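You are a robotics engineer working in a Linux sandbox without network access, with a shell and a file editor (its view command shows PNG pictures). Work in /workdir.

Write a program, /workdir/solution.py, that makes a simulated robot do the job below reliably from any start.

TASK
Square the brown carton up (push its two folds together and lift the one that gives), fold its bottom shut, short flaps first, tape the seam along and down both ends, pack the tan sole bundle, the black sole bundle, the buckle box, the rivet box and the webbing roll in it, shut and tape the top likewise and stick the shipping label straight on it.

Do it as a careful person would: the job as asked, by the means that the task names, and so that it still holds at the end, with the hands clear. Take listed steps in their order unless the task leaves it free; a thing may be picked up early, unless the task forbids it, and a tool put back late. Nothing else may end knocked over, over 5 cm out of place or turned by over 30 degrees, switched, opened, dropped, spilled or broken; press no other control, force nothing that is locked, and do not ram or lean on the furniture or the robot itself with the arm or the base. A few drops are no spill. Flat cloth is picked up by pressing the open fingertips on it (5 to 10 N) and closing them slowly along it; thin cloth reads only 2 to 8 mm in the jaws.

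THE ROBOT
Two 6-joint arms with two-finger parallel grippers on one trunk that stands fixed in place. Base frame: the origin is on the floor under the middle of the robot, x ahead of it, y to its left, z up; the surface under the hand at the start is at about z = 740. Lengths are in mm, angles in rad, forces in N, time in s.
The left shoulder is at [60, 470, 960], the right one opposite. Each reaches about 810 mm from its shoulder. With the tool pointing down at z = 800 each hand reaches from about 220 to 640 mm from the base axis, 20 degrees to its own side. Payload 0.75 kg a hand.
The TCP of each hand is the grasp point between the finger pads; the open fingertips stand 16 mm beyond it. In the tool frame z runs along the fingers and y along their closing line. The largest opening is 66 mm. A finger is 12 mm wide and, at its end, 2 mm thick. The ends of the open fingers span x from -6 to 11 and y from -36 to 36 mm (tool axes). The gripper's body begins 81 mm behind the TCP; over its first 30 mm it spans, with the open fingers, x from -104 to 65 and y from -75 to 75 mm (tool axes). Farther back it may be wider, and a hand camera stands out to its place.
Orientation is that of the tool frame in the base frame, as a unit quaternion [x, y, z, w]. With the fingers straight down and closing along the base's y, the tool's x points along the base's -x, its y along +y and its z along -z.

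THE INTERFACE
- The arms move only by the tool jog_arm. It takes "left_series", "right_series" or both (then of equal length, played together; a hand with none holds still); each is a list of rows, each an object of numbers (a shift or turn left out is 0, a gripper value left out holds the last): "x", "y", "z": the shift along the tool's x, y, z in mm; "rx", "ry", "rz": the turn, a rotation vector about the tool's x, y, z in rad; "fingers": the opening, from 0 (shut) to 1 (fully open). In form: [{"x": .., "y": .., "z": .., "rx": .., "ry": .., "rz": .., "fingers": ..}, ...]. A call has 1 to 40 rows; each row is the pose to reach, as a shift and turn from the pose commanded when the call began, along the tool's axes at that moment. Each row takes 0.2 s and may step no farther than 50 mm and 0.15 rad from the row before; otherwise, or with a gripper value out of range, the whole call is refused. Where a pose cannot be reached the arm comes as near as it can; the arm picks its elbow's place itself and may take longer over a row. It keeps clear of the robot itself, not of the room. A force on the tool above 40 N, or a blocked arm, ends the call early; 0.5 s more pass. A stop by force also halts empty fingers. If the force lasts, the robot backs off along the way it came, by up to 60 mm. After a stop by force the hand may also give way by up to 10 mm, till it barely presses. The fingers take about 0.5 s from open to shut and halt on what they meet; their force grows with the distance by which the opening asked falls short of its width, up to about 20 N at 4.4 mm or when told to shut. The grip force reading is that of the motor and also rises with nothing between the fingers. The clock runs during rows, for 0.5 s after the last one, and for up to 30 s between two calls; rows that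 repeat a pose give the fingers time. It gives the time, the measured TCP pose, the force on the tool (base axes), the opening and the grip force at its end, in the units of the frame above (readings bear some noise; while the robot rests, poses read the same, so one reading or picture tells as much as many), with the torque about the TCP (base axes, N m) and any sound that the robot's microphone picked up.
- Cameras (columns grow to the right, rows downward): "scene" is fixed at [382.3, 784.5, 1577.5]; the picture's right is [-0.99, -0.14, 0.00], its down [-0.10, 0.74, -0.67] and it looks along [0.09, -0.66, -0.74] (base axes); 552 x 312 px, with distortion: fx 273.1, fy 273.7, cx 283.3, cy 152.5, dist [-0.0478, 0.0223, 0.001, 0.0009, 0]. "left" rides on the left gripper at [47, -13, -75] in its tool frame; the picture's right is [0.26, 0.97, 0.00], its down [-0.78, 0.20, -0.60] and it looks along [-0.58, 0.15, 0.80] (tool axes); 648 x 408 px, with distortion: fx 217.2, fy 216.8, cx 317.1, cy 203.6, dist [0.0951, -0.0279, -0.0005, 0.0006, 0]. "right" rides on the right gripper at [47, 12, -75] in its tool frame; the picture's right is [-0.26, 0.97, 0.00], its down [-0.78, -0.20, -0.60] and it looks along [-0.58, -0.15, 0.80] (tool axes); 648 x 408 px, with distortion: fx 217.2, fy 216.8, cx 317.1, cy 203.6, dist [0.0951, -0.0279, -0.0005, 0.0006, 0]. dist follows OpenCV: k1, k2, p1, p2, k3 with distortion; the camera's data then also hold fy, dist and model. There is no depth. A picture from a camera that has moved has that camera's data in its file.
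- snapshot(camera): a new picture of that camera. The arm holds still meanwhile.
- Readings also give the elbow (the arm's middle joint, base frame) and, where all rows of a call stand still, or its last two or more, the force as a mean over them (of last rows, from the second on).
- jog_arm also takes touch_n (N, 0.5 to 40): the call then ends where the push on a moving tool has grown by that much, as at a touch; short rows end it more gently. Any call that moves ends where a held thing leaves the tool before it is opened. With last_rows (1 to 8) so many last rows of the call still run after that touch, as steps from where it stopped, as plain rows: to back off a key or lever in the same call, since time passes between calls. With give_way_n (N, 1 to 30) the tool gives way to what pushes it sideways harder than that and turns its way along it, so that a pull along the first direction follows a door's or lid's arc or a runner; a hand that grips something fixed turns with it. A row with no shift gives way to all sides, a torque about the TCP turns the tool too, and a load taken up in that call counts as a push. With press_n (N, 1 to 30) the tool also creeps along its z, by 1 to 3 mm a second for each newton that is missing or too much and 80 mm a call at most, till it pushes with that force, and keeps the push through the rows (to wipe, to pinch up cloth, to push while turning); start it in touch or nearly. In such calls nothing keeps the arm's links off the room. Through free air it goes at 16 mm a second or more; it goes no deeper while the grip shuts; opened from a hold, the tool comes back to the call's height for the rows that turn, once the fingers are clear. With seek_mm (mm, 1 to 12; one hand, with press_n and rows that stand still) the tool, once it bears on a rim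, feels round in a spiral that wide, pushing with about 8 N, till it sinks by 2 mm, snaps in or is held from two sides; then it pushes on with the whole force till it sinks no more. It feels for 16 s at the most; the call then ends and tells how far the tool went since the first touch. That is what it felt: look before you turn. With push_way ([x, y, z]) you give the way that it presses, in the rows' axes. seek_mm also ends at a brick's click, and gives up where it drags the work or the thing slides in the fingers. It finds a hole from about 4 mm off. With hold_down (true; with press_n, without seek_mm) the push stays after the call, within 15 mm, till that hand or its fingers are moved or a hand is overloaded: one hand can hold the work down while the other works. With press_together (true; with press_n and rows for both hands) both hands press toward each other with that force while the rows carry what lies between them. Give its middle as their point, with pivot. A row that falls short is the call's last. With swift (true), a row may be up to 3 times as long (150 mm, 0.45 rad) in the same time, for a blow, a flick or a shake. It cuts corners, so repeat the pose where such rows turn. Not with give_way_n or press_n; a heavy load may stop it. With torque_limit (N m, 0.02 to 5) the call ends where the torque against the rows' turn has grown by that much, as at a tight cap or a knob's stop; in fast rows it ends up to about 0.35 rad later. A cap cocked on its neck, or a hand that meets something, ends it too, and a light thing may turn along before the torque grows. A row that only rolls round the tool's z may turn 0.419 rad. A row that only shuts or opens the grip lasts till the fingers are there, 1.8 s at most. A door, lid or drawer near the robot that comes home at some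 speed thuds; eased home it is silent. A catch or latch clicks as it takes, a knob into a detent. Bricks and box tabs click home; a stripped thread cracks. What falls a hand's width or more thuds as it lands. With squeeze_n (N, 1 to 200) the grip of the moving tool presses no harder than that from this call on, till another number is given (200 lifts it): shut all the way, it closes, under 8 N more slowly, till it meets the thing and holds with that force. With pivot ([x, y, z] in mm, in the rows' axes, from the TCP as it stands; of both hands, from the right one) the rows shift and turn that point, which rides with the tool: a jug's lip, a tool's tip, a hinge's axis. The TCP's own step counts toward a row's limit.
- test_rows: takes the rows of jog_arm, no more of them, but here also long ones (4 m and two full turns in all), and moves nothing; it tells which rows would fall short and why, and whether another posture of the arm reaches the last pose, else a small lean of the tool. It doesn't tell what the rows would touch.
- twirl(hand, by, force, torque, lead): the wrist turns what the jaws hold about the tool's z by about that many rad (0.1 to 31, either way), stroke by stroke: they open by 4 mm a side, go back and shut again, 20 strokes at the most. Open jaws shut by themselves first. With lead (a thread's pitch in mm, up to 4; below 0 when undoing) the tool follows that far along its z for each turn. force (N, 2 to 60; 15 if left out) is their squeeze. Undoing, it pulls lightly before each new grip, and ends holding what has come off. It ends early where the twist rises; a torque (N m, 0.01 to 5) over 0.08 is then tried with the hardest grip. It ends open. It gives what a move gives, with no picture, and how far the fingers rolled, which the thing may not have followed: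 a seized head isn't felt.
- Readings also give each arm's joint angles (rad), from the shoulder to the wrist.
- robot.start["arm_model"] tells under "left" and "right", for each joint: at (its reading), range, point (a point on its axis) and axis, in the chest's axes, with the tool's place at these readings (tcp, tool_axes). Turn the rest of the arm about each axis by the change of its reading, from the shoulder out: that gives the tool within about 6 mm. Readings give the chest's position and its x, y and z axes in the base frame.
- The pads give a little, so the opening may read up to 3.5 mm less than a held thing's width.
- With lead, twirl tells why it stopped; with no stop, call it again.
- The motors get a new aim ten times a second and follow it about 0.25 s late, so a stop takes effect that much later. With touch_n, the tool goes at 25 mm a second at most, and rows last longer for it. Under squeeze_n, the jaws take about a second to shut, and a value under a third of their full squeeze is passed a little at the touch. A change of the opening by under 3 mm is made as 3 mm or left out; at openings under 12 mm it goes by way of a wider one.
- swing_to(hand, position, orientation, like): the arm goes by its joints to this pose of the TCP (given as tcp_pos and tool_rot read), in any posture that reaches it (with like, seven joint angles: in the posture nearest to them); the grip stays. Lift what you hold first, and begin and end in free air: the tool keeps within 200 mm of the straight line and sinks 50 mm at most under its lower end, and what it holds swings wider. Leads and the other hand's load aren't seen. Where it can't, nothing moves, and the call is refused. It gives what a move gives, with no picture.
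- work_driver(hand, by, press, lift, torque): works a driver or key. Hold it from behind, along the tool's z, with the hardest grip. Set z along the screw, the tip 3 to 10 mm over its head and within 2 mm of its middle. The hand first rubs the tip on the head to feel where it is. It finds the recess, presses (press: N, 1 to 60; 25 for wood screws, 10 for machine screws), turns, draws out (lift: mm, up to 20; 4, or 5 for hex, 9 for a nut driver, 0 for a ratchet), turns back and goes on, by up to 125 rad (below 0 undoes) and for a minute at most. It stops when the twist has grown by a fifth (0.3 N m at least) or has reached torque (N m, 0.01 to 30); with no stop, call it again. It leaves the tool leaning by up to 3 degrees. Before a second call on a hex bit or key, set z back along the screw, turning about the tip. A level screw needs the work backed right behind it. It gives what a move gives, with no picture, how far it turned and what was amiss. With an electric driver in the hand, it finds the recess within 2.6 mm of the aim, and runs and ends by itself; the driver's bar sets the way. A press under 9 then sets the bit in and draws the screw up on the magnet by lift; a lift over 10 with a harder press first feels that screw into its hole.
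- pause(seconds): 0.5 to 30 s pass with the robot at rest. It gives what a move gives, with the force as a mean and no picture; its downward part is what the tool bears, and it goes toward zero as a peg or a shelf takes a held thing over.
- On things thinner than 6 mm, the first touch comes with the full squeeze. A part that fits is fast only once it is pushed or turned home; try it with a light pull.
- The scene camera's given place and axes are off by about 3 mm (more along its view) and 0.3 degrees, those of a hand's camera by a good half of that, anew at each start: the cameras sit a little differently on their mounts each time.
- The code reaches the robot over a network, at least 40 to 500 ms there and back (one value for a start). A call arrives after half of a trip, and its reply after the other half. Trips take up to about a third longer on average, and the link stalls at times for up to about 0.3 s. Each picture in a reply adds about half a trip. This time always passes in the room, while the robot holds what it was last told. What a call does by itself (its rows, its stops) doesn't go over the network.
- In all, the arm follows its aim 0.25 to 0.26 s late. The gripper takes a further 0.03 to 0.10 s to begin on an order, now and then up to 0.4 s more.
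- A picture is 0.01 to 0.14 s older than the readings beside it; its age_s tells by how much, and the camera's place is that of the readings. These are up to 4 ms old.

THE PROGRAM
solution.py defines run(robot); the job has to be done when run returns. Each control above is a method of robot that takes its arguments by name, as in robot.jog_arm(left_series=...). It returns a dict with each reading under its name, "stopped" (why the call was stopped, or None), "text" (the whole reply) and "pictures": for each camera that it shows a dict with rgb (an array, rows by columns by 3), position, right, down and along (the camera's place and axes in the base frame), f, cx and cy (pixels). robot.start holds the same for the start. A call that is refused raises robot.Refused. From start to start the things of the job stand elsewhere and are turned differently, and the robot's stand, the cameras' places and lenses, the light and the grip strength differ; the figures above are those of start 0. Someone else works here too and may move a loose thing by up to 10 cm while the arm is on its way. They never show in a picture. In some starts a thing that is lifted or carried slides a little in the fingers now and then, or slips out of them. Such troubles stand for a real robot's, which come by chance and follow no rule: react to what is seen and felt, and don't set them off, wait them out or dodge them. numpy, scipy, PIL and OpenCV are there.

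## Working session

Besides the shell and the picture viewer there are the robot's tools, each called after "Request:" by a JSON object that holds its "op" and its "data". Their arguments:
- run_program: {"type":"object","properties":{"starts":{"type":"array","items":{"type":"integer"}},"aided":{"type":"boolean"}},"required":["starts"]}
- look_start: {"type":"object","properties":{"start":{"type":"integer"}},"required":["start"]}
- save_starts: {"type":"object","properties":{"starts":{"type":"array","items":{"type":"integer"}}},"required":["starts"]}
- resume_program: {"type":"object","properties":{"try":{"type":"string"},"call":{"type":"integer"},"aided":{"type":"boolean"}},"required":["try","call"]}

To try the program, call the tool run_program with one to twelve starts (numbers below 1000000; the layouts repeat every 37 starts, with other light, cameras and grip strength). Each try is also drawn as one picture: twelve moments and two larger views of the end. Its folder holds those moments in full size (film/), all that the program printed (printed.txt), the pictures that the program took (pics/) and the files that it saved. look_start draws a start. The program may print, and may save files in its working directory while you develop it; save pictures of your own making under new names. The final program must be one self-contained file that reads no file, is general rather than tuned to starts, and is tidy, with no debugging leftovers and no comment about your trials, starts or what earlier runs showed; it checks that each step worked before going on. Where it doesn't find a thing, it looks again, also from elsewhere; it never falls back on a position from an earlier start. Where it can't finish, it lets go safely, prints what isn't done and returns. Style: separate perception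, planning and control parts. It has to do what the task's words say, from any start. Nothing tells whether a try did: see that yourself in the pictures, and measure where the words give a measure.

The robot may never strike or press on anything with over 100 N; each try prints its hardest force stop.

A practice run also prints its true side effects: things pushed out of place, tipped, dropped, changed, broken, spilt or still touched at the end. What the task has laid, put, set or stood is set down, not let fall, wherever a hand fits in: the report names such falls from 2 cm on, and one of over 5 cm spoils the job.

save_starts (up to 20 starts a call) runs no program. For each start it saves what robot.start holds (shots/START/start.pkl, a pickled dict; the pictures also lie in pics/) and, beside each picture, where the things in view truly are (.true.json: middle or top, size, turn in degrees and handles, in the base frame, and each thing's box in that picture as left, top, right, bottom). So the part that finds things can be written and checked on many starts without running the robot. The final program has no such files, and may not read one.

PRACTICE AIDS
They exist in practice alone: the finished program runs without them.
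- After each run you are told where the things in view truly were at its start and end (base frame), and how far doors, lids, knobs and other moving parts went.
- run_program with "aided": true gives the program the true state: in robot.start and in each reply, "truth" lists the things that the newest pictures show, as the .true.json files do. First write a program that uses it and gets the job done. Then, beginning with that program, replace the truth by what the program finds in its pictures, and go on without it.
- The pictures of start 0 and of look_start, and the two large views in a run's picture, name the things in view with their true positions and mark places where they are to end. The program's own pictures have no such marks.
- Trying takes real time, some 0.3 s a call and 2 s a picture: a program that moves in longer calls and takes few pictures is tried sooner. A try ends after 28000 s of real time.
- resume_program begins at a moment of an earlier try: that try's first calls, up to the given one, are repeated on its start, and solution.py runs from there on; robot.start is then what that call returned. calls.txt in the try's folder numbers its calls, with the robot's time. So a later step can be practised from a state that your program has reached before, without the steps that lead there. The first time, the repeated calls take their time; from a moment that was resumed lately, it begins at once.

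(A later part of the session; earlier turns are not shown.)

```bash
cd /workdir && ls && wc -l src/*
```

```text
K.py
an1.py
an2.py
an3.py
an4.py
b.sh
cal1.py
cal2.py
cal3.py
colors.py
design.py
exp.py
jl.py
lay.py
lg.py
lib0.py
mock.py
mont.py
pics
plot.py
rb.sh
runs
shots
solution.py
src
src_ctx3
start0
t1.py
t2.py
t3.py
t4.py
t5.py
t6.py
t7.py
tlib.py
truecal.pkl
truthutil.py
v
vlib.py
   233 src/control.py
   134 src/dev.py
    94 src/dev0.py
   384 src/job.py
   187 src/kin.py
   710 src/percept.py
   357 src/plan.py
  2099 total
```

```bash
cd /workdir && cat src/kin.py && cat src/control.py
```

```text
import numpy as np
import cv2
from scipy.optimize import least_squares
from scipy.spatial.transform import Rotation

# ======================================================================
# Geometry.  Poses are 4 x 4 matrices in mm; angles are degrees, except joint angles.
# ======================================================================

SIDE = {'left': 1.0, 'right': -1.0}
OTHER = {'left': 'right', 'right': 'left'}
UPPER_ARM, FOREARM, HAND, ELBOW_OFFSET, REACH = 305.8, 300.0, 199.7, 0.1965, 596.0
TIP = 16.0
JOINT_RANGE = np.array([[-3.054, 3.054], [-1.815, 1.221], [0.035, 3.106],
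                        [-3.054, 3.054], [-1.832, 2.199], [-3.054, 3.054]])


class Trouble(Exception):
    """A step cannot be carried out or did not work."""


def vec(*values):
    return np.array(values, float)


def unit(v):
    return np.asarray(v, float) / np.linalg.norm(v)


def cos(degrees):
    return np.cos(np.radians(degrees))


def sin(degrees):
    return np.sin(np.radians(degrees))


def wrap(angle, period=360.0):
    return (angle + period / 2) % period - period / 2


def shift(x=0.0, y=0.0, z=0.0):
    T = np.eye(4)
    T[:3, 3] = x, y, z
    return T


def spin(axis, degrees):
    T = np.eye(4)
    a, b = (axis + 1) % 3, (axis + 2) % 3
    T[a, a] = T[b, b] = cos(degrees)
    T[b, a] = sin(degrees)
    T[a, b] = -T[b, a]
    return T


def rx(degrees):
    return spin(0, degrees)


def ry(degrees):
    return spin(1, degrees)


def rz(degrees):
    return spin(2, degrees)


def frame(R, p):
    T = np.eye(4)
    T[:3, :3], T[:3, 3] = R, p
    return T


def inv(T):
    return frame(T[:3, :3].T, -T[:3, :3].T @ T[:3, 3])


def place(T, points):
    return np.asarray(points, float) @ T[:3, :3].T + T[:3, 3]


def nudge(six):
    """The pose for a shift and a rotation vector."""
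    return frame(cv2.Rodrigues(np.array(six[3:], float))[0], six[:3])


def as_six(T):
    return np.r_[T[:3, 3], Rotation.from_matrix(T[:3, :3]).as_rotvec()]


def heading(T):
    return float(np.degrees(np.arctan2(T[1, 0], T[0, 0])))


def tool(point, fingers, camera, back=TIP):
    """The tool pose with the fingertips at a point, pointing along `fingers`, camera side towards `camera`."""
    z = unit(fingers)
    x = unit(np.asarray(camera, float) - z * np.dot(camera, z))
    return frame(np.column_stack([x, np.cross(z, x), z]), np.asarray(point, float) - back * z)


def tip_of(T):
    return T[:3, 3] + TIP * T[:3, 2]


def stand(side, error=np.zeros(5)):
    """An arm's frame at its shoulder, given how far it is shifted and tilted from the place that the readings assume."""
    return shift(60, 470 * SIDE[side], 960) @ shift(*error[:3]) @ rx(error[3]) @ ry(error[4])


STANDS = {side: stand(side) for side in SIDE}


def shoulder(side):
    return STANDS[side][:3, 3]


def chain(side, q, base=None):
    """Frames of the upper arm, forearm, rolled forearm and tool for six joint angles."""
    s, d = -SIDE[side], np.degrees(q)
    upper = (STANDS[side] if base is None else base) @ rz(s * d[0]) @ ry(d[1] + np.degrees(ELBOW_OFFSET))
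    fore = upper @ shift(z=UPPER_ARM) @ ry(d[2] - np.degrees(ELBOW_OFFSET))
    wrist = fore @ shift(z=FOREARM) @ rz(s * d[3])
    return upper, fore, wrist, wrist @ ry(d[4]) @ rz(s * d[5]) @ shift(z=HAND)


def forward(side, q, base=None):
    return chain(side, q, base)[3]


def inverse(side, T):
    """Both wrist solutions (elbow up) for a tool pose; none when it is out of reach."""
    s, T = -SIDE[side], inv(STANDS[side]) @ T
    w = T[:3, 3] - T[:3, 2] * HAND
    reach = np.linalg.norm(w)
    if not 120 < reach < REACH:
        return []
    c = (reach ** 2 - UPPER_ARM ** 2 - FOREARM ** 2) / (2 * UPPER_ARM * FOREARM)
    bend = np.arccos(c)
    upper = np.arctan2(np.hypot(w[0], w[1]), w[2]) - np.arctan2(FOREARM * np.sin(bend), UPPER_ARM + FOREARM * c)
    waist = np.arctan2(w[1], w[0])
    M = (rz(np.degrees(waist)) @ ry(np.degrees(upper + bend))).T @ frame(T[:3, :3], 0)
    pitch = np.arccos(np.clip(M[2, 2], -1, 1))
    return [vec(s * waist, upper - ELBOW_OFFSET, bend + ELBOW_OFFSET, s * np.arctan2(k * M[1, 2], k * M[0, 2]),
                k * pitch, s * np.arctan2(k * M[2, 1], -k * M[2, 0])) for k in (1, -1)]


def nearest_posture(side, T, q):
    """The joint angles for a pose that follow on from q without a jump, or None."""
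    found = [q + wrap(a - q, 2 * np.pi) for a in inverse(side, T)]
    return min(found, key=lambda a: np.abs(a - q).sum()) if found else None


def joint_margin(q):
    return float(min((q - JOINT_RANGE[:, 0]).min(), (JOINT_RANGE[:, 1] - q).min()))


def posture(side, T):
    """The joint angles for a pose with the wrist bent the usual way."""
    found = inverse(side, T)
    if not found or joint_margin(found[0]) < 0.03:
        raise Trouble(f'the {side} arm cannot reach {np.round(T[:3, 3])}')
    return found[0]


def joint_axes(side, q):
    """Axis and a point of each joint, the link frames, for six joint angles."""
    upper, fore, wrist, hand = links = chain(side, q)
    s = -SIDE[side]
    axes = np.array([vec(0, 0, s), upper[:3, 1], upper[:3, 1], s * fore[:3, 2], wrist[:3, 1], s * hand[:3, 2]])
    return axes, np.array([T[:3, 3] for T in (upper, upper, fore, wrist, wrist, wrist)]), links


def gravity_levers(side, q):
    """For each joint, the gravity torque of a unit lever along the upper arm, forearm, tool z and tool x."""
    axes, _, (upper, fore, _, hand) = joint_axes(side, q)
    along = np.array([upper[:3, 2], fore[:3, 2], hand[:3, 2], hand[:3, 0]])
    levers = axes @ np.cross(along, vec(0, 0, -1)).T
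    levers[2:, 0] = levers[3:, 1] = 0
    return levers


def between(A, B, share, about=TIP):
    """A pose part of the way from A to B, with the point `about` mm beyond the TCP going straight."""
    A, B = A @ shift(z=about), B @ shift(z=about)
    return A @ nudge(as_six(inv(A) @ B) * share) @ shift(z=-about)


# ======================================================================
# Control: soft arms made to follow poses
# ======================================================================

FRICTION_BAND = vec(0.005, 0.010, 0.008, 0.003, 0.0023, 0.005)
SAG = np.array([[0, 0, 0, 0], [0.0165, 0.010, 0.0024, 0], [0, 0.0098, 0.0022, 0],
                [0, 0, 0.009, 0], [0, 0, 0.005, 0], [0, 0, 0, 0]])
COMPLIANCE = vec(0.0105, 0.0035, 0.003, 0.022, 0.0125, 0.012)
ROW_TIME, ROW_SHIFT, ROW_TURN, LONGEST_SHIFT, LONGEST_TURN = 0.2, 32.0, 0.10, 46.0, 0.14


def in_steps(ways, step, turn, least=1, about=TIP):
    """Equally long lists of poses, filled in alike so that no step is longer than given."""
    filled = {side: way[:1] for side, way in ways.items()}
    for k in range(len(next(iter(ways.values()))) - 1):
        gaps = np.array([as_six(inv(way[k]) @ way[k + 1]) for way in ways.values()])
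        count = max(least, int(np.ceil(max(np.linalg.norm(gaps[:, :3], axis=1).max() / step,
                                           np.linalg.norm(gaps[:, 3:], axis=1).max() / turn))))
        for side, way in ways.items():
            filled[side] += [between(way[k], way[k + 1], i / count, about) for i in range(1, count + 1)]
    return filled


def row(change, fingers):
    values = dict(zip(('x', 'y', 'z', 'rx', 'ry', 'rz'), as_six(change).tolist()))
    return values if fingers is None else {**values, 'fingers': float(np.clip(fingers / 66.0, 0, 1))}


class Arm:
    """One arm: turns wanted tool poses into commands that allow for sag and joint friction."""

    def __init__(self, side, reading):
        self.side = side
        self.offset = np.zeros(6)
        self.bias = np.zeros(6)
        self.way = np.zeros(6)
        self.push = np.zeros(3)
        self.carry()
        self.read(reading)
        self.rejoin()

    def read(self, reading):
        self.q = np.delete(reading[self.side + '_joint angles'], 2)
        self.force = np.array(reading[self.side + '_wrist_force'])
        self.width = reading[self.side + '_grip_width']

    def sag(self, q):
        """How far the joints yield to gravity, to the load and to the push that the hand is to give."""
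        axes, points, links = joint_axes(self.side, q)
        torque = (np.cross(axes, place(links[3], self.push_at) - points) @ self.push
                  + np.cross(axes, place(links[3], self.weight_at) - points)[:, 2] * self.weight) / 1000
        return (SAG * gravity_levers(self.side, q)).sum(1) - COMPLIANCE * torque

    @property
    def pose(self):
        """Where the tool is believed to be."""
        return forward(self.side, self.q + self.offset)

    @property
    def lag(self):
        """How far the fingertips are from where they were sent."""
        return tip_of(self.pose) - tip_of(self.goal)

    def boxes(self):
        """Boxes round the arm and what it holds."""
        return (hand_boxes(self.pose, self.width) + limb_solids(self.side, self.q)[:2]
                + [place(self.pose, box) for box in self.load])

    def carry(self, name=None, load=(), weight=0.0, weight_at=(0, 0, 0), push_at=(0, 0, TIP)):
        """Tell what the hand holds, all in the tool's frame."""
        self.holds, self.load, self.weight = name, list(load), weight
        self.weight_at, self.push_at = vec(*weight_at), vec(*push_at)

    def rejoin(self, command=None):
        """Take the present place as the goal, as after a stop."""
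        self.goal, self.q_goal = self.pose, self.q.copy()
        self.command = forward(self.side, self.aim(self.q)) if command is None else command
        self.push = np.zeros(3)

    def aim(self, q):
        """The joint command that brings the readings to q."""
        return q - self.sag(q) + FRICTION_BAND * self.way + self.bias

    def postures(self, poses):
        """The joint readings to aim for along a list of poses."""
        q, found = self.q_goal + self.offset, []
        for T in poses:
            after = nearest_posture(self.side, T, q)
            if after is None or joint_margin(after) < 0.03 or np.abs(after - q).max() > 0.9:
                raise Trouble(f'the {self.side} arm cannot reach {np.round(T[:3, 3])}')
            q = after
            found.append(q - self.offset)
        return found

    def commands(self, poses, pushes):
        """The poses to command, beginning with the present command, for the hand to pass through these."""
        found = [self.command]
        for T, q, self.push in zip(poses, self.postures(poses), pushes):
            self.way = np.clip(self.way + (q - self.q_goal) / 0.0015, -1, 1)
            self.goal, self.q_goal, self.command = T, q, forward(self.side, self.aim(q))
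            found.append(self.command)
        return found

    def correct(self, offset, base):
        """From now on take the joints to stand this much beyond their readings, and the shoulder to be at `base`."""
        self.command = base @ inv(STANDS[self.side]) @ self.command
        self.offset, STANDS[self.side] = offset, base
        self.goal = forward(self.side, self.q_goal + offset)

    def learn(self, gain):
        """Fold the error left after a move through free air into later commands."""
        self.bias += gain * np.clip(self.q_goal - self.q, -0.05, 0.05) * (np.abs(self.way) == 1)
        self.q_goal = self.q.copy()


class Rig:
    """Both arms and the cameras."""

    def __init__(self, robot):
        self.robot = robot
        self.arms = {side: Arm(side, robot.start) for side in SIDE}
        self.eyes = Eyes(self.arms)
        self.reply = robot.start
        self.bench = None
        self.set_down = {}

    def take(self, reply):
        self.reply = reply
        for arm in self.arms.values():
            arm.read(reply)

    def look(self, camera):
        return self.eyes.view(camera, self.robot.snapshot(camera=camera)['pictures'][camera])

    def play(self, tracks, fingers=None, push=None, **options):
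        """Run equally long lists of poses, one row each.

        `push` gives, for a hand, the force that it is to exert by the last row, or one for each row."""
        fingers = fingers if isinstance(fingers, dict) else dict.fromkeys(tracks, fingers)
        for side, track in tracks.items():
            self.arms[side].postures(track)
        ways = {}
        for side, track in tracks.items():
            arm = self.arms[side]
            wanted = np.array((push or {}).get(side, arm.push), float)
            ways[side] = arm.commands(track, wanted if wanted.ndim == 2 else np.linspace(arm.push, wanted, len(track) + 1)[1:])
        ways = in_steps(ways, LONGEST_SHIFT, LONGEST_TURN, about=0)
        for first in range(0, len(next(iter(ways.values()))) - 1, 40):
            series = {side + '_series': [row(inv(way[first]) @ T, fingers.get(side)) for T in way[first + 1:first + 41]]
                      for side, way in ways.items()}
            try:
                self.take(self.robot.jog_arm(**series, **options))
            except self.robot.Refused as refusal:
                for side, way in ways.items():
                    self.arms[side].rejoin(way[first])
                raise Trouble(f'a move was refused: {refusal}')
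            stopped = self.reply['stopped'] or ('short of its goal' if 'out of reach' in self.reply['text'] else None)
            if stopped:
                for side in tracks:
                    arm = self.arms[side]
                    arm.rejoin(forward(side, arm.q) if 'now the measured one' in self.reply['text'] else None)
                raise Trouble(f'a move was stopped: {stopped}')

    def move(self, left=None, right=None, speed=160.0, free=False, fingers=None, rows=1, push=None, **options):
        """Go through waypoints with one hand or both in step; `free` says that nothing is touched at the end."""
        ways = {side: way if isinstance(way, list) else [way]
                for side, way in (('left', left), ('right', right)) if way is not None}
        count = max(len(way) for way in ways.values())
        ways = {side: [self.arms[side].goal] + way + way[-1:] * (count - len(way)) for side, way in ways.items()}
        step = min(ROW_SHIFT, speed * ROW_TIME)
        change = max([np.linalg.norm(force - self.arms[side].push) for side, force in (push or {}).items()], default=0)
        ways = in_steps(ways, step, min(ROW_TURN, step / 100), max(rows, int(change / count / 3) + 1))
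        self.play({side: way[1:] for side, way in ways.items()}, fingers, push, **options)
        for side in ways if free else ():
            self.arms[side].learn(0.7)

    def go(self, side, way, **options):
        self.move(**{side: way}, **options)

    def travel(self, side, T, fingers=None, without=()):
        """Go round all that is known, but for the named things, to a pose in free air."""
        arm, other = self.arms[side], self.arms[OTHER[side]]
        widths = arm.width, arm.width if fingers is None else fingers
        shapes = [thinned(np.concatenate([hand_points(np.eye(4), width)] + [skin(box, 12.0) for box in arm.load]), 12.0)
                  for width in widths]
        out, rest = route(side, arm.q_goal + arm.offset, posture(side, T), shapes, self.bench.obstacles(*without) + other.boxes())
        if abs(widths[0] - widths[1]) > 4 and len(out) > 2:
            self.follow(side, out)
            self.follow(side, rest, fingers)
        else:
            self.follow(side, out + rest[1:], fingers)
        arm.learn(0.7)

    def follow(self, side, way, fingers=None):
        """Pass through postures at an even pace."""
        poses = [forward(side, q) for q in way]
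        steps = np.array([as_six(inv(A) @ B) for A, B in zip(poses, poses[1:])])
        rows = np.r_[0, np.cumsum(np.maximum(np.linalg.norm(steps[:, :3], axis=1) / ROW_SHIFT,
                                             np.linalg.norm(steps[:, 3:], axis=1) / ROW_TURN))]
        times = np.linspace(0, rows[-1], int(rows[-1]) + 2)[1:]
        track = [forward(side, q) for q in np.column_stack([np.interp(times, rows, joint) for joint in np.transpose(way)])]
        self.play({side: track}, fingers, {side: np.zeros((len(track), 3))})

    def settle(self, *sides):
        """Work off the remaining error of hands that hang free."""
        for _ in range(3):
            late = [side for side in sides if np.linalg.norm(self.arms[side].lag) > 1.5]
            if not late:
                break
            self.move(**{side: self.arms[side].goal for side in late}, free=True)

    def rehearse(self, starts, ends, tolerance=1.0, speed=25.0):
        """Repeat a short approach through free air, correcting it each time, until it ends at the right height."""
        for _ in range(5):
            self.move(**{side: [starts[side], ends[side]] for side in ends}, speed=speed)
            if all(abs(self.arms[side].lag[2]) < tolerance for side in ends):
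                break
            for side in ends:
                self.arms[side].learn(0.9)

    def wait(self, seconds):
        self.take(self.robot.pause(seconds=seconds))

    def grip(self, squeeze=200.0, **widths):
        """Open or shut hands and wait until the fingers have come to rest."""
        for _ in range(4):
            before = {side: self.arms[side].width for side in widths}
            self.take(self.robot.jog_arm(**{side + '_series': [row(np.eye(4), width)] * 2 for side, width in widths.items()},
                                         squeeze_n=squeeze))
            if all(min(abs(self.arms[side].width - value) for value in (before[side], widths[side] or -9)) < 1.5 for side in widths):
                break
```

```bash
cd /workdir && cat src/plan.py
```

```text
# ======================================================================
# Planning: clearances and hand poses
# ======================================================================

def skin(solid, spacing):
    """Points on the edges and diagonals of a convex solid."""
    pairs = [(a, b) for a in range(len(solid)) for b in range(a)]
    return np.concatenate([np.linspace(solid[a], solid[b], int(np.linalg.norm(solid[a] - solid[b]) / spacing) + 2)
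                           for a, b in pairs])


FINGER_SKIN = thinned(skin(finger_solids(np.eye(4), 0)[0], 4.0), 5.0)
BODY_SKIN = thinned(np.concatenate([skin(solid, 9.0) for solid in hand_solids(np.eye(4), 0)[2:]]), 10.0)


def hand_points(T, width, tips=0.0):
    """Points all over a hand, leaving out the last `tips` mm of the fingers."""
    finger = FINGER_SKIN[FINGER_SKIN[:, 2] <= TIP - tips] + vec(0, width / 2, 0)
    return place(T, np.concatenate([finger, finger * vec(1, -1, 1), BODY_SKIN]))


def gap(points, boxes, enough=60.0):
    """The least distance from some points to some boxes, up to `enough`; below zero inside."""
    low, high, least = points.min(axis=0) - enough, points.max(axis=0) + enough, enough
    for box in boxes:
        if np.all(box.max(axis=0) > low) and np.all(box.min(axis=0) < high):
            edges = box[[4, 2, 1]] - box[0]
            size = np.sqrt((edges ** 2).sum(axis=1))
            beyond = np.abs((edges / size[:, None]) @ (points - box.mean(axis=0)).T) - size[:, None] / 2
            least = min(least, (np.sqrt((np.maximum(beyond, 0) ** 2).sum(axis=0)) + np.minimum(beyond.max(axis=0), 0)).min())
    return least


def hand_boxes(T, width):
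    """Boxes that enclose a hand."""
    return hand_solids(T, width)[2:] + [block(T, (-12, -width / 2 - 10, -15), (16, width / 2 + 10, TIP)),
                                        block(T, (-16, -width / 2 - 28, -80), (30, width / 2 + 28, -15))]


def ease(side, poses, obstacles, width, tips=0.0, beat=0.0):
    """How comfortably an arm takes these poses in turn: 1 with room to spare, below 0 not at all.

    `obstacles` is a list of boxes, or one such list for each pose.  The search ends once it cannot beat `beat`."""
    least, q = 1.0, None
    for T in poses:
        found = inverse(side, T)
        if not found:
            return -np.inf
        q = found[0] if q is None else q + wrap(found[0] - q, 2 * np.pi)
        stretch = np.linalg.norm(T[:3, 3] - HAND * T[:3, 2] - shoulder(side))
        least = min(least, (REACH - stretch) / 20, joint_margin(q) / 0.25 - 0.2, q[4] / 0.25 - 0.3)
    for k, T in enumerate(poses):
        if least > beat:
            boxes = obstacles[k] if obstacles and isinstance(obstacles[0], list) else obstacles
            least = min(least, gap(hand_points(T, width, tips), boxes, 12) / 12)
    return least


def best_of(side, options, poses_of, obstacles, width, tips=0.0):
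    """The first option whose poses are comfortable, or else the most comfortable one, and its comfort."""
    best, most = None, 0.0
    for option in options:
        comfort = ease(side, poses_of(option), obstacles, width, tips, most)
        if comfort > most:
            best, most = option, comfort
        if most >= 1:
            break
    return best, most


def choose(side, options, poses_of, obstacles, width, tips=0.0, what='do that'):
    best, _ = best_of(side, options, poses_of, obstacles, width, tips)
    if best is None:
        raise Trouble(f'the {side} hand has no room to {what}')
    return best


def choose_both(shares, poses_of, obstacles, widths, tips=0.0, what='do that'):
    """An option for each hand such that they also keep clear of each other.

    Each of `shares` gives both hands a list of options; `obstacles` is a list of boxes for each pose."""
    best, most = None, 0.0
    for options, first in ((options, first) for options in shares for first in SIDE):
        one, comfort = best_of(first, options[first], poses_of, obstacles, widths[first], tips)
        if comfort > most:
            both = [boxes + hand_boxes(T, widths[first] + 16) for boxes, T in zip(obstacles, poses_of(one))]
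            two, other = best_of(OTHER[first], options[OTHER[first]], poses_of, both, widths[OTHER[first]], tips)
            if min(comfort, other) > most:
                best, most = {first: one, OTHER[first]: two}, min(comfort, other)
        if most >= 0.9:
            break
    if best is None:
        raise Trouble(f'the hands have no room to {what}')
    return best


FOREARM_SKIN = thinned(skin(block(np.eye(4), (-32, -48, 0), (32, 48, FOREARM + 30)), 20.0), 25.0)


def home(side):
    """A pose high above the hand's own board, out of the other one's way."""
    return tool((330, 380 * SIDE[side], 1050), (0.1, 0, -1), (-1, 0, 0))


def straight(side, q, T):
    """Joint angles that take the hand straight from q to a pose, or None."""
    start, way = forward(side, q), [q]
    count = int(np.linalg.norm(T[:3, 3] - start[:3, 3]) / 15) + 1
    for k in range(1, count + 1):
        after = nearest_posture(side, between(start, T, k / count), way[-1])
        if after is None or joint_margin(after) < 0.05 or np.abs(after - way[-1]).max() > 0.4:
            return None
        way.append(after)
    return way


def route(side, start, end, shapes, obstacles, room=24.0):
    """Joint angles along a clear way between two postures: a straight way out, and the rest.

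    `shapes` are the points that ride with the tool at the start and at the end."""
    def clearance(q, shape):
        _, fore, _, hand = chain(side, q)
        return min(gap(place(hand, shape), obstacles, room), gap(place(fore, FOREARM_SKIN), obstacles, room))

    def exits(q, shape):
        T, least = forward(side, q), min(clearance(q, shape), 12) - 3
        inward = unit((shoulder(side) - T[:3, 3]) * (1, 1, 0))
        ways = [straight(side, q, shift(*(inward * near + vec(0, 0, up))) @ T @ shift(z=-back))
                for back, up, near in ((0, 0, 0), (0, 45, 0), (45, 0, 0), (0, 100, 0), (100, 0, 0), (50, 100, 0),
                                       (0, 70, 70), (0, 170, 0), (0, 170, 90), (0, 20, 110), (0, 260, 60))]
        ways = [(way, clearance(way[-1], either)) for way in ways if way and all(clearance(q, shape) >= least for q in way[::2])]
        return [(way, margin) for way, margin in ways if margin >= least]

    def sweep(a, b):
        return np.abs(a - b) @ vec(450, 450, 400, 150, 220, 90)

    def clear(a, b, at_a, at_b):
        length = sweep(a, b)
        shares = np.linspace(0, 1, int(length / 25) + 2)
        return all(clearance(a + (b - a) * s, either) >= min(room, at_a + 0.1 * s * length, at_b + 0.1 * (1 - s) * length) - 3
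                   for s in shares[np.argsort(np.arange(len(shares)) % 4, kind='stable')])

    def cost(plan):
        out, via, back, at_a, at_b = plan
        stops = [start, out[-1], *via, back[-1], end]
        return sum(map(sweep, stops, stops[1:])) + 25 * (2 * room - at_a - at_b)

    if clearance(end, shapes[1]) < 0:
        raise Trouble(f'the {side} hand has no room at {np.round(forward(side, end)[:3, 3])}')
    either = thinned(np.concatenate(shapes), 12.0)
    vias = [[], [posture(side, home(side))], [posture(side, shift(-40, -SIDE[side] * 130, 90) @ home(side))]]
    outs, backs, tried = exits(start, shapes[0]), exits(end, shapes[1]), {}
    plans = [(out, via, back, at_a, at_b) for out, at_a in outs for back, at_b in backs for via in vias]
    for out, via, back, at_a, at_b in sorted(plans, key=cost):
        stops, margins = [out[-1], *via, back[-1]], [at_a, *[room] * len(via), at_b]
        for leg in zip(stops, stops[1:], margins, margins[1:]):
            key = np.r_[leg[0], leg[1]].tobytes()
            tried[key] = tried[key] if key in tried else clear(*leg)
            if not tried[key]:
                break
        else:
            across = [q for a, b in zip(stops, stops[1:]) for q in np.linspace(a, b, int(sweep(a, b) / 15) + 2)[1:]]
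            return out, out[-1:] + across + back[-2::-1]
    raise Trouble(f'the {side} hand finds no clear way to {np.round(forward(side, end)[:3, 3])}')


def lookout(side, target, distance, elevation, azimuth, obstacles, load=()):
    """A pose whose camera sees a target over the fingers from about that way; the azimuth is mirrored for the right hand."""
    s = SIDE[side]
    sight = inv(tool((47, -13 * s, -75), (-0.32, 0.08 * s, 1), (1, 0, 0), 0))
    options = [tool(target + distance * way, -way, -vec(cos(roll), s * sin(roll), 0), 0) @ sight
               for up, aside in ((0, 0), (0, 20), (0, -20), (12, 0), (12, 40), (-12, 20), (12, -40), (25, 60), (-25, 60))
               for way in [vec(cos(elevation + up) * cos(azimuth + aside), s * cos(elevation + up) * sin(azimuth + aside),
                               sin(elevation + up))]
               for roll in (0, 45, -45, 90, -90, 135, -135)]
    options = [T for T in options if not load or gap(place(T, np.concatenate([skin(box, 30.0) for box in load])), obstacles) > 25]
    return choose(side, options, lambda T: [T, T @ shift(z=25)], obstacles, 66, what='look from')


def pointings(tilts):
    """Ways to point the fingers down, the more upright ones first, as poses with the fingertips at the origin."""
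    return [rz(towards) @ ry(-tilt) @ rz(roll) @ tool((0, 0, 0), (0, 0, -1), (-1, 0, 0))
            for tilt in tilts for towards in range(0, 360, 30) for roll in range(0, 360, 45)]


def touching(pointing, point, normal, off=0.0, finger=0.0):
    """A pointing, moved so that the fingertip at the tool's y = `finger` stands `off` before a point of a surface.

    The normal points into the surface."""
    corners = place(pointing, [(x, finger + y, TIP) for x in (-6, 11) for y in ((0, 2 * np.sign(finger)) if finger else (-2, 2))])
    depth = corners @ normal
    leading = np.average(corners, axis=0, weights=np.exp(depth / 2))
    return shift(*(point - leading - normal * (depth.max() - leading @ normal + off))) @ pointing


def pressing(carton, name, angle, pointing, way=1, along=0.0, radius=60.0, off=0.0, width=0.0):
    """A hand that pushes on a flap's outer face (way 1) or inner face (-1), and the direction of that push.

    A shut hand pushes with its fingertips, an open one straddles the flap and pushes with one pad."""
    F, T = carton.crease(name) @ ry(angle), rz(carton.yaw) @ pointing
    normal, point = way * F[:3, 0], place(F, (-way * CARD / 2, along, radius))
    if not width:
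        return touching(T, point, normal, off), normal
    sign = way * np.sign(T[:3, 1] @ carton.crease(name)[:3, 0])
    T, facing = touching(T, point, normal, 0, -sign * width / 2), sign * T[:3, 1]
    past_edge = (place(T, (0, -sign * width / 2, TIP)) - point - (FLAP - radius) * F[:3, 2]) @ facing
    return shift(*(-facing * max(past_edge, 0) - normal * off)) @ T, normal


def astride(tilts=(30, 45, 15), rolls=(0, 15, -15, 30, -30)):
    """Pointings that close across the seam and lean along it."""
    return [rx(roll) @ ry(way * tilt) @ tool((0, 0, 0), (0, 0, -1), (camera, 0, 0))
            for roll in rolls for tilt in tilts for way in (1, -1) for camera in (1, -1)]


DIAGONAL = np.degrees(np.arctan2(WIDTH + 2 * CARD, LENGTH + 2 * CARD))


def straddle(side, shear, tilt, camera, swivel, off=0.0):
    """An open hand with a pad on either side of an upright corner, in a frame whose x runs along the carton's diagonal."""
    corner = (LENGTH / 2 + CARD + WIDTH / 2 * cos(shear), WIDTH / 2 + CARD, 0)
    wall = 2 * (DIAGONAL + swivel)
    return (rz(90 + 90 * SIDE[side] - DIAGONAL) @ shift(*np.negative(corner)) @ rz(DIAGONAL + swivel)
            @ shift(33 * sin(wall) - off - max(11 * camera * sin(tilt), -6 * camera * sin(tilt)), 33 * cos(wall))
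            @ ry(tilt) @ tool((0, 0, 0), (1, 0, 0), (0, 0, camera)))


def hook(side, point, tilt, swivel=0.0, lean=0.0, width=66.0):
    """In the carton's frame: the hand whose outer finger lays its pad's edge against the fold on that side."""
    s = SIDE[side]
    T = rx(-s * lean) @ rz(s * swivel) @ tool((0, 0, 0), (0, -s * sin(tilt), -cos(tilt)), (-1, 0, 0))
    return shift(*point) @ T @ shift(y=-s * width / 2)


def edge_hook(side, flat, turn, lean, off=0.0):
    """A hook on the middle of one of the flat carton's edges: a fold at turn 0, the flaps' ends at 90."""
    T = ry(lean) @ hook(side, (0, 0, 0), 13)
    lowest = place(T, [(x, SIDE[side] * 33, TIP) for x in (-6, 11)])[:, 2].min()
    half = FLAT_SIZE[turn % 180 == 0] / 2
    height = 7 if turn % 180 == 0 and SIDE[side] * cos(turn) < 0 else 2.5
    return flat.frame @ shift(y=-WIDTH / 2) @ rz(turn) @ shift(0, SIDE[side] * (half + off), height - lowest) @ T


def opening_stage(C, shear, heights, slide, back_off=-1.5):
    """Both hooks for a tube opened to `shear`, slid to the right by `slide` times its shrinking, and the diagonal."""
    y = -slide * WIDTH * (1 - cos(shear))
    swivel, lean = np.interp(shear, (10, 16), (0, -90)), np.interp(shear, (12, 40, 90), (0, 5, 50))
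    left = hook('left', (-10, y + LENGTH / 2 + CARD * sin(shear) - 6 * sin(swivel) * cos(lean) + back_off,
                         heights[0] + 4 * sin(lean)), 15, swivel, lean)
    right = hook('right', (-10, y - LENGTH / 2 - WIDTH * cos(shear) - back_off,
                           heights[1] + WIDTH * (sin(shear) - sin(2)) - np.interp(shear, (20, 70), (0, 10))),
                 np.interp(shear, (20, 70), (15, 25)))
    return C @ left, C @ right, C[:3, :3] @ unit((0, LENGTH + WIDTH * cos(shear), -WIDTH * sin(shear)))


def notch(C, shear):
    """The right hook in the fold that it has lifted."""
    return C @ hook('right', (-10, -LENGTH / 2 - WIDTH * cos(shear), CARD + WIDTH * sin(shear)), 20)


def towards_end(carton, name, end):
    """The sign of the way along a flap's crease that leads to the named wall."""
    return np.sign(place(inv(carton.crease(name)), carton.crease(end)[:3, 3])[1])


def flap_grips(carton, name, end, along, radius, tilts):
    """Poses, in a long flap's own frame, that pinch it towards one end and lean that way."""
    way = towards_end(carton, name, end)
    return [tool((0, way * along, radius), (0, -way * sin(tilt), -cos(tilt)), (0, way * camera, 0))
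            for tilt in tilts for camera in (1, -1)]


def on_flap(carton, name, grip, angle=None):
    """The hand's pose for a grip on a flap that stands at an angle, or as it is."""
    return carton.crease(name) @ ry(carton.flaps[name] if angle is None else angle) @ grip


def wedge(carton, across, tilt, camera, height):
    """An open hand in the gap between the short flaps, closing along the seam."""
    return carton.rim @ shift(0, across, height) @ rx(-tilt) @ tool((0, 0, 0), (0, 0, -1), (0, camera, 0))


def carried(start, goal, share):
    """The carton part of the way to another place, turning about its middle."""
    turned = start.changed(yaw=start.yaw + share * wrap(goal.yaw - start.yaw))
    x, y, _ = start.middle + share * (goal.middle - start.middle) - turned.middle
    return turned.changed(x=start.x + x, y=start.y + y)


def free_place(bench, carton, spot, room=8.0):
    """The carton as near to a spot (x, y, yaw of its frame) as the table's edge and the other things allow."""
    others = [board_solid(side, T) for side, T in bench.boards.items()] + bench.things(*bench.packed)
    shape = np.concatenate([skin(plate, 25.0) for plate in carton.changed(x=0, y=0, yaw=spot[2]).solids()])
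    shape = thinned(shape[shape[:, 2] < LABEL_Z], 10.0)
    for x, y in sorted(patch(spot, 130, 5.0).reshape(-1, 2), key=lambda place: np.hypot(*(place - spot[:2]))):
        if x > bench.edge[0, 3] + (110 if isinstance(carton, Tube) else 66) and gap(shape + (x, y, 0), others) > room:
            return carton.changed(x=x, y=y, yaw=spot[2])
    raise Trouble('there is no room for the carton on the table')


PACKING_SPOT, TAPING_SPOT = (380.0, -45.0, 90.0), (385.0, -18.0, 45.0)


ROLLER = 12.0
GUN_GRIP = tool((-172, 33, -12), (sin(35), 0, -cos(35)), (1, 0, 0))


def gun_at(along, height, lean):
    """In the rim's frame: the gun with its roller there and its handle leaning forward."""
    return shift(along, 0, height) @ ry(lean) @ frame(np.column_stack([(0, 0, -1), (-1, 0, 0), (0, 1, 0)]), 0)


GRIP_DEPTH = 13.0

# The soles lie crosswise at the ends and the boxes between them, which leaves room to bend the short flaps well in.
# Along and across the seam, height above the floor, height of letting go, and rolls of the hand to choose from.
SLOTS = {'tan sole bundle': (61, 0, 0, 0, (16, 19, 13)), 'black sole bundle': (-58, 0, 0, 0, (-16, -19, -13)),
         'buckle box': (0, -34, 0, 6, (0,)), 'rivet box': (0, 42, 0, 8, (0,)), 'webbing roll': (0, -20, 36, 1, (0,))}


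def slot(carton, name):
    along, across, height, _, _ = SLOTS[name]
    return level(carton.x, carton.y, carton.yaw, TABLE_Z + 2 * CARD) @ level(along, across, -90, height)


def packing(bench, name):
    """How to hold one of the goods (in its own frame), the hand's pose to take it, and its way down into the carton."""
    length, width, height = GOODS[name]
    goal, (*_, drop, rolls) = slot(bench.carton, name), SLOTS[name]
    inward = (bench.carton.rim[:3, 3] - goal[:3, 3]) * (0.2, 0.2, 0)

    def poses(option):
        turn, lean, roll, pitch, off_middle = option
        grip = shift(off_middle, 0, height - GRIP_DEPTH) @ ry(-lean) @ tool((0, 0, 0), (0, 0, -1), (-1, 0, 0))
        lift = max(drop, abs(sin(roll)) * width / 2 + abs(sin(pitch)) * length / 2)
        put = shift(z=lift) @ goal @ rx(roll) @ ry(pitch) @ grip
        return grip, bench.goods[name] @ rz(turn) @ grip, [shift(*inward) @ shift(z=140) @ put, shift(*inward) @ shift(z=55) @ put,
                                                         shift(z=15) @ put, put]

    def checked(option):
        _, take, way = poses(option)
        return [*way[2::-1], take, shift(z=50) @ take]

    options = [(turn, lean, roll, pitch, off_middle) for pitch in (0, 12, 22)[:3 if length < 100 else 1]
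               for off_middle in (0, 10, -10) for lean in (0, 7, -7, 15, 22, 29, 36) for roll in rolls
               for turn in ((0, 180) if length > width else range(0, 360, 30))]
    option, comfort = best_of('right', options, checked, bench.obstacles(name), width + 8, 8)
    if option is None:
        raise Trouble(f'there is no room to pack the {name}')
    return poses(option)


def label_grip(swivel, camera, tilt=12.0, depth=13.0):
    """In a frame on the middle of the label's loose end, x along the label: a hand that pinches that end."""
    return shift(depth) @ rz(-swivel) @ ry(tilt) @ tool((0, 0, 0), (1, 0, 0), (0, camera, 0))
```

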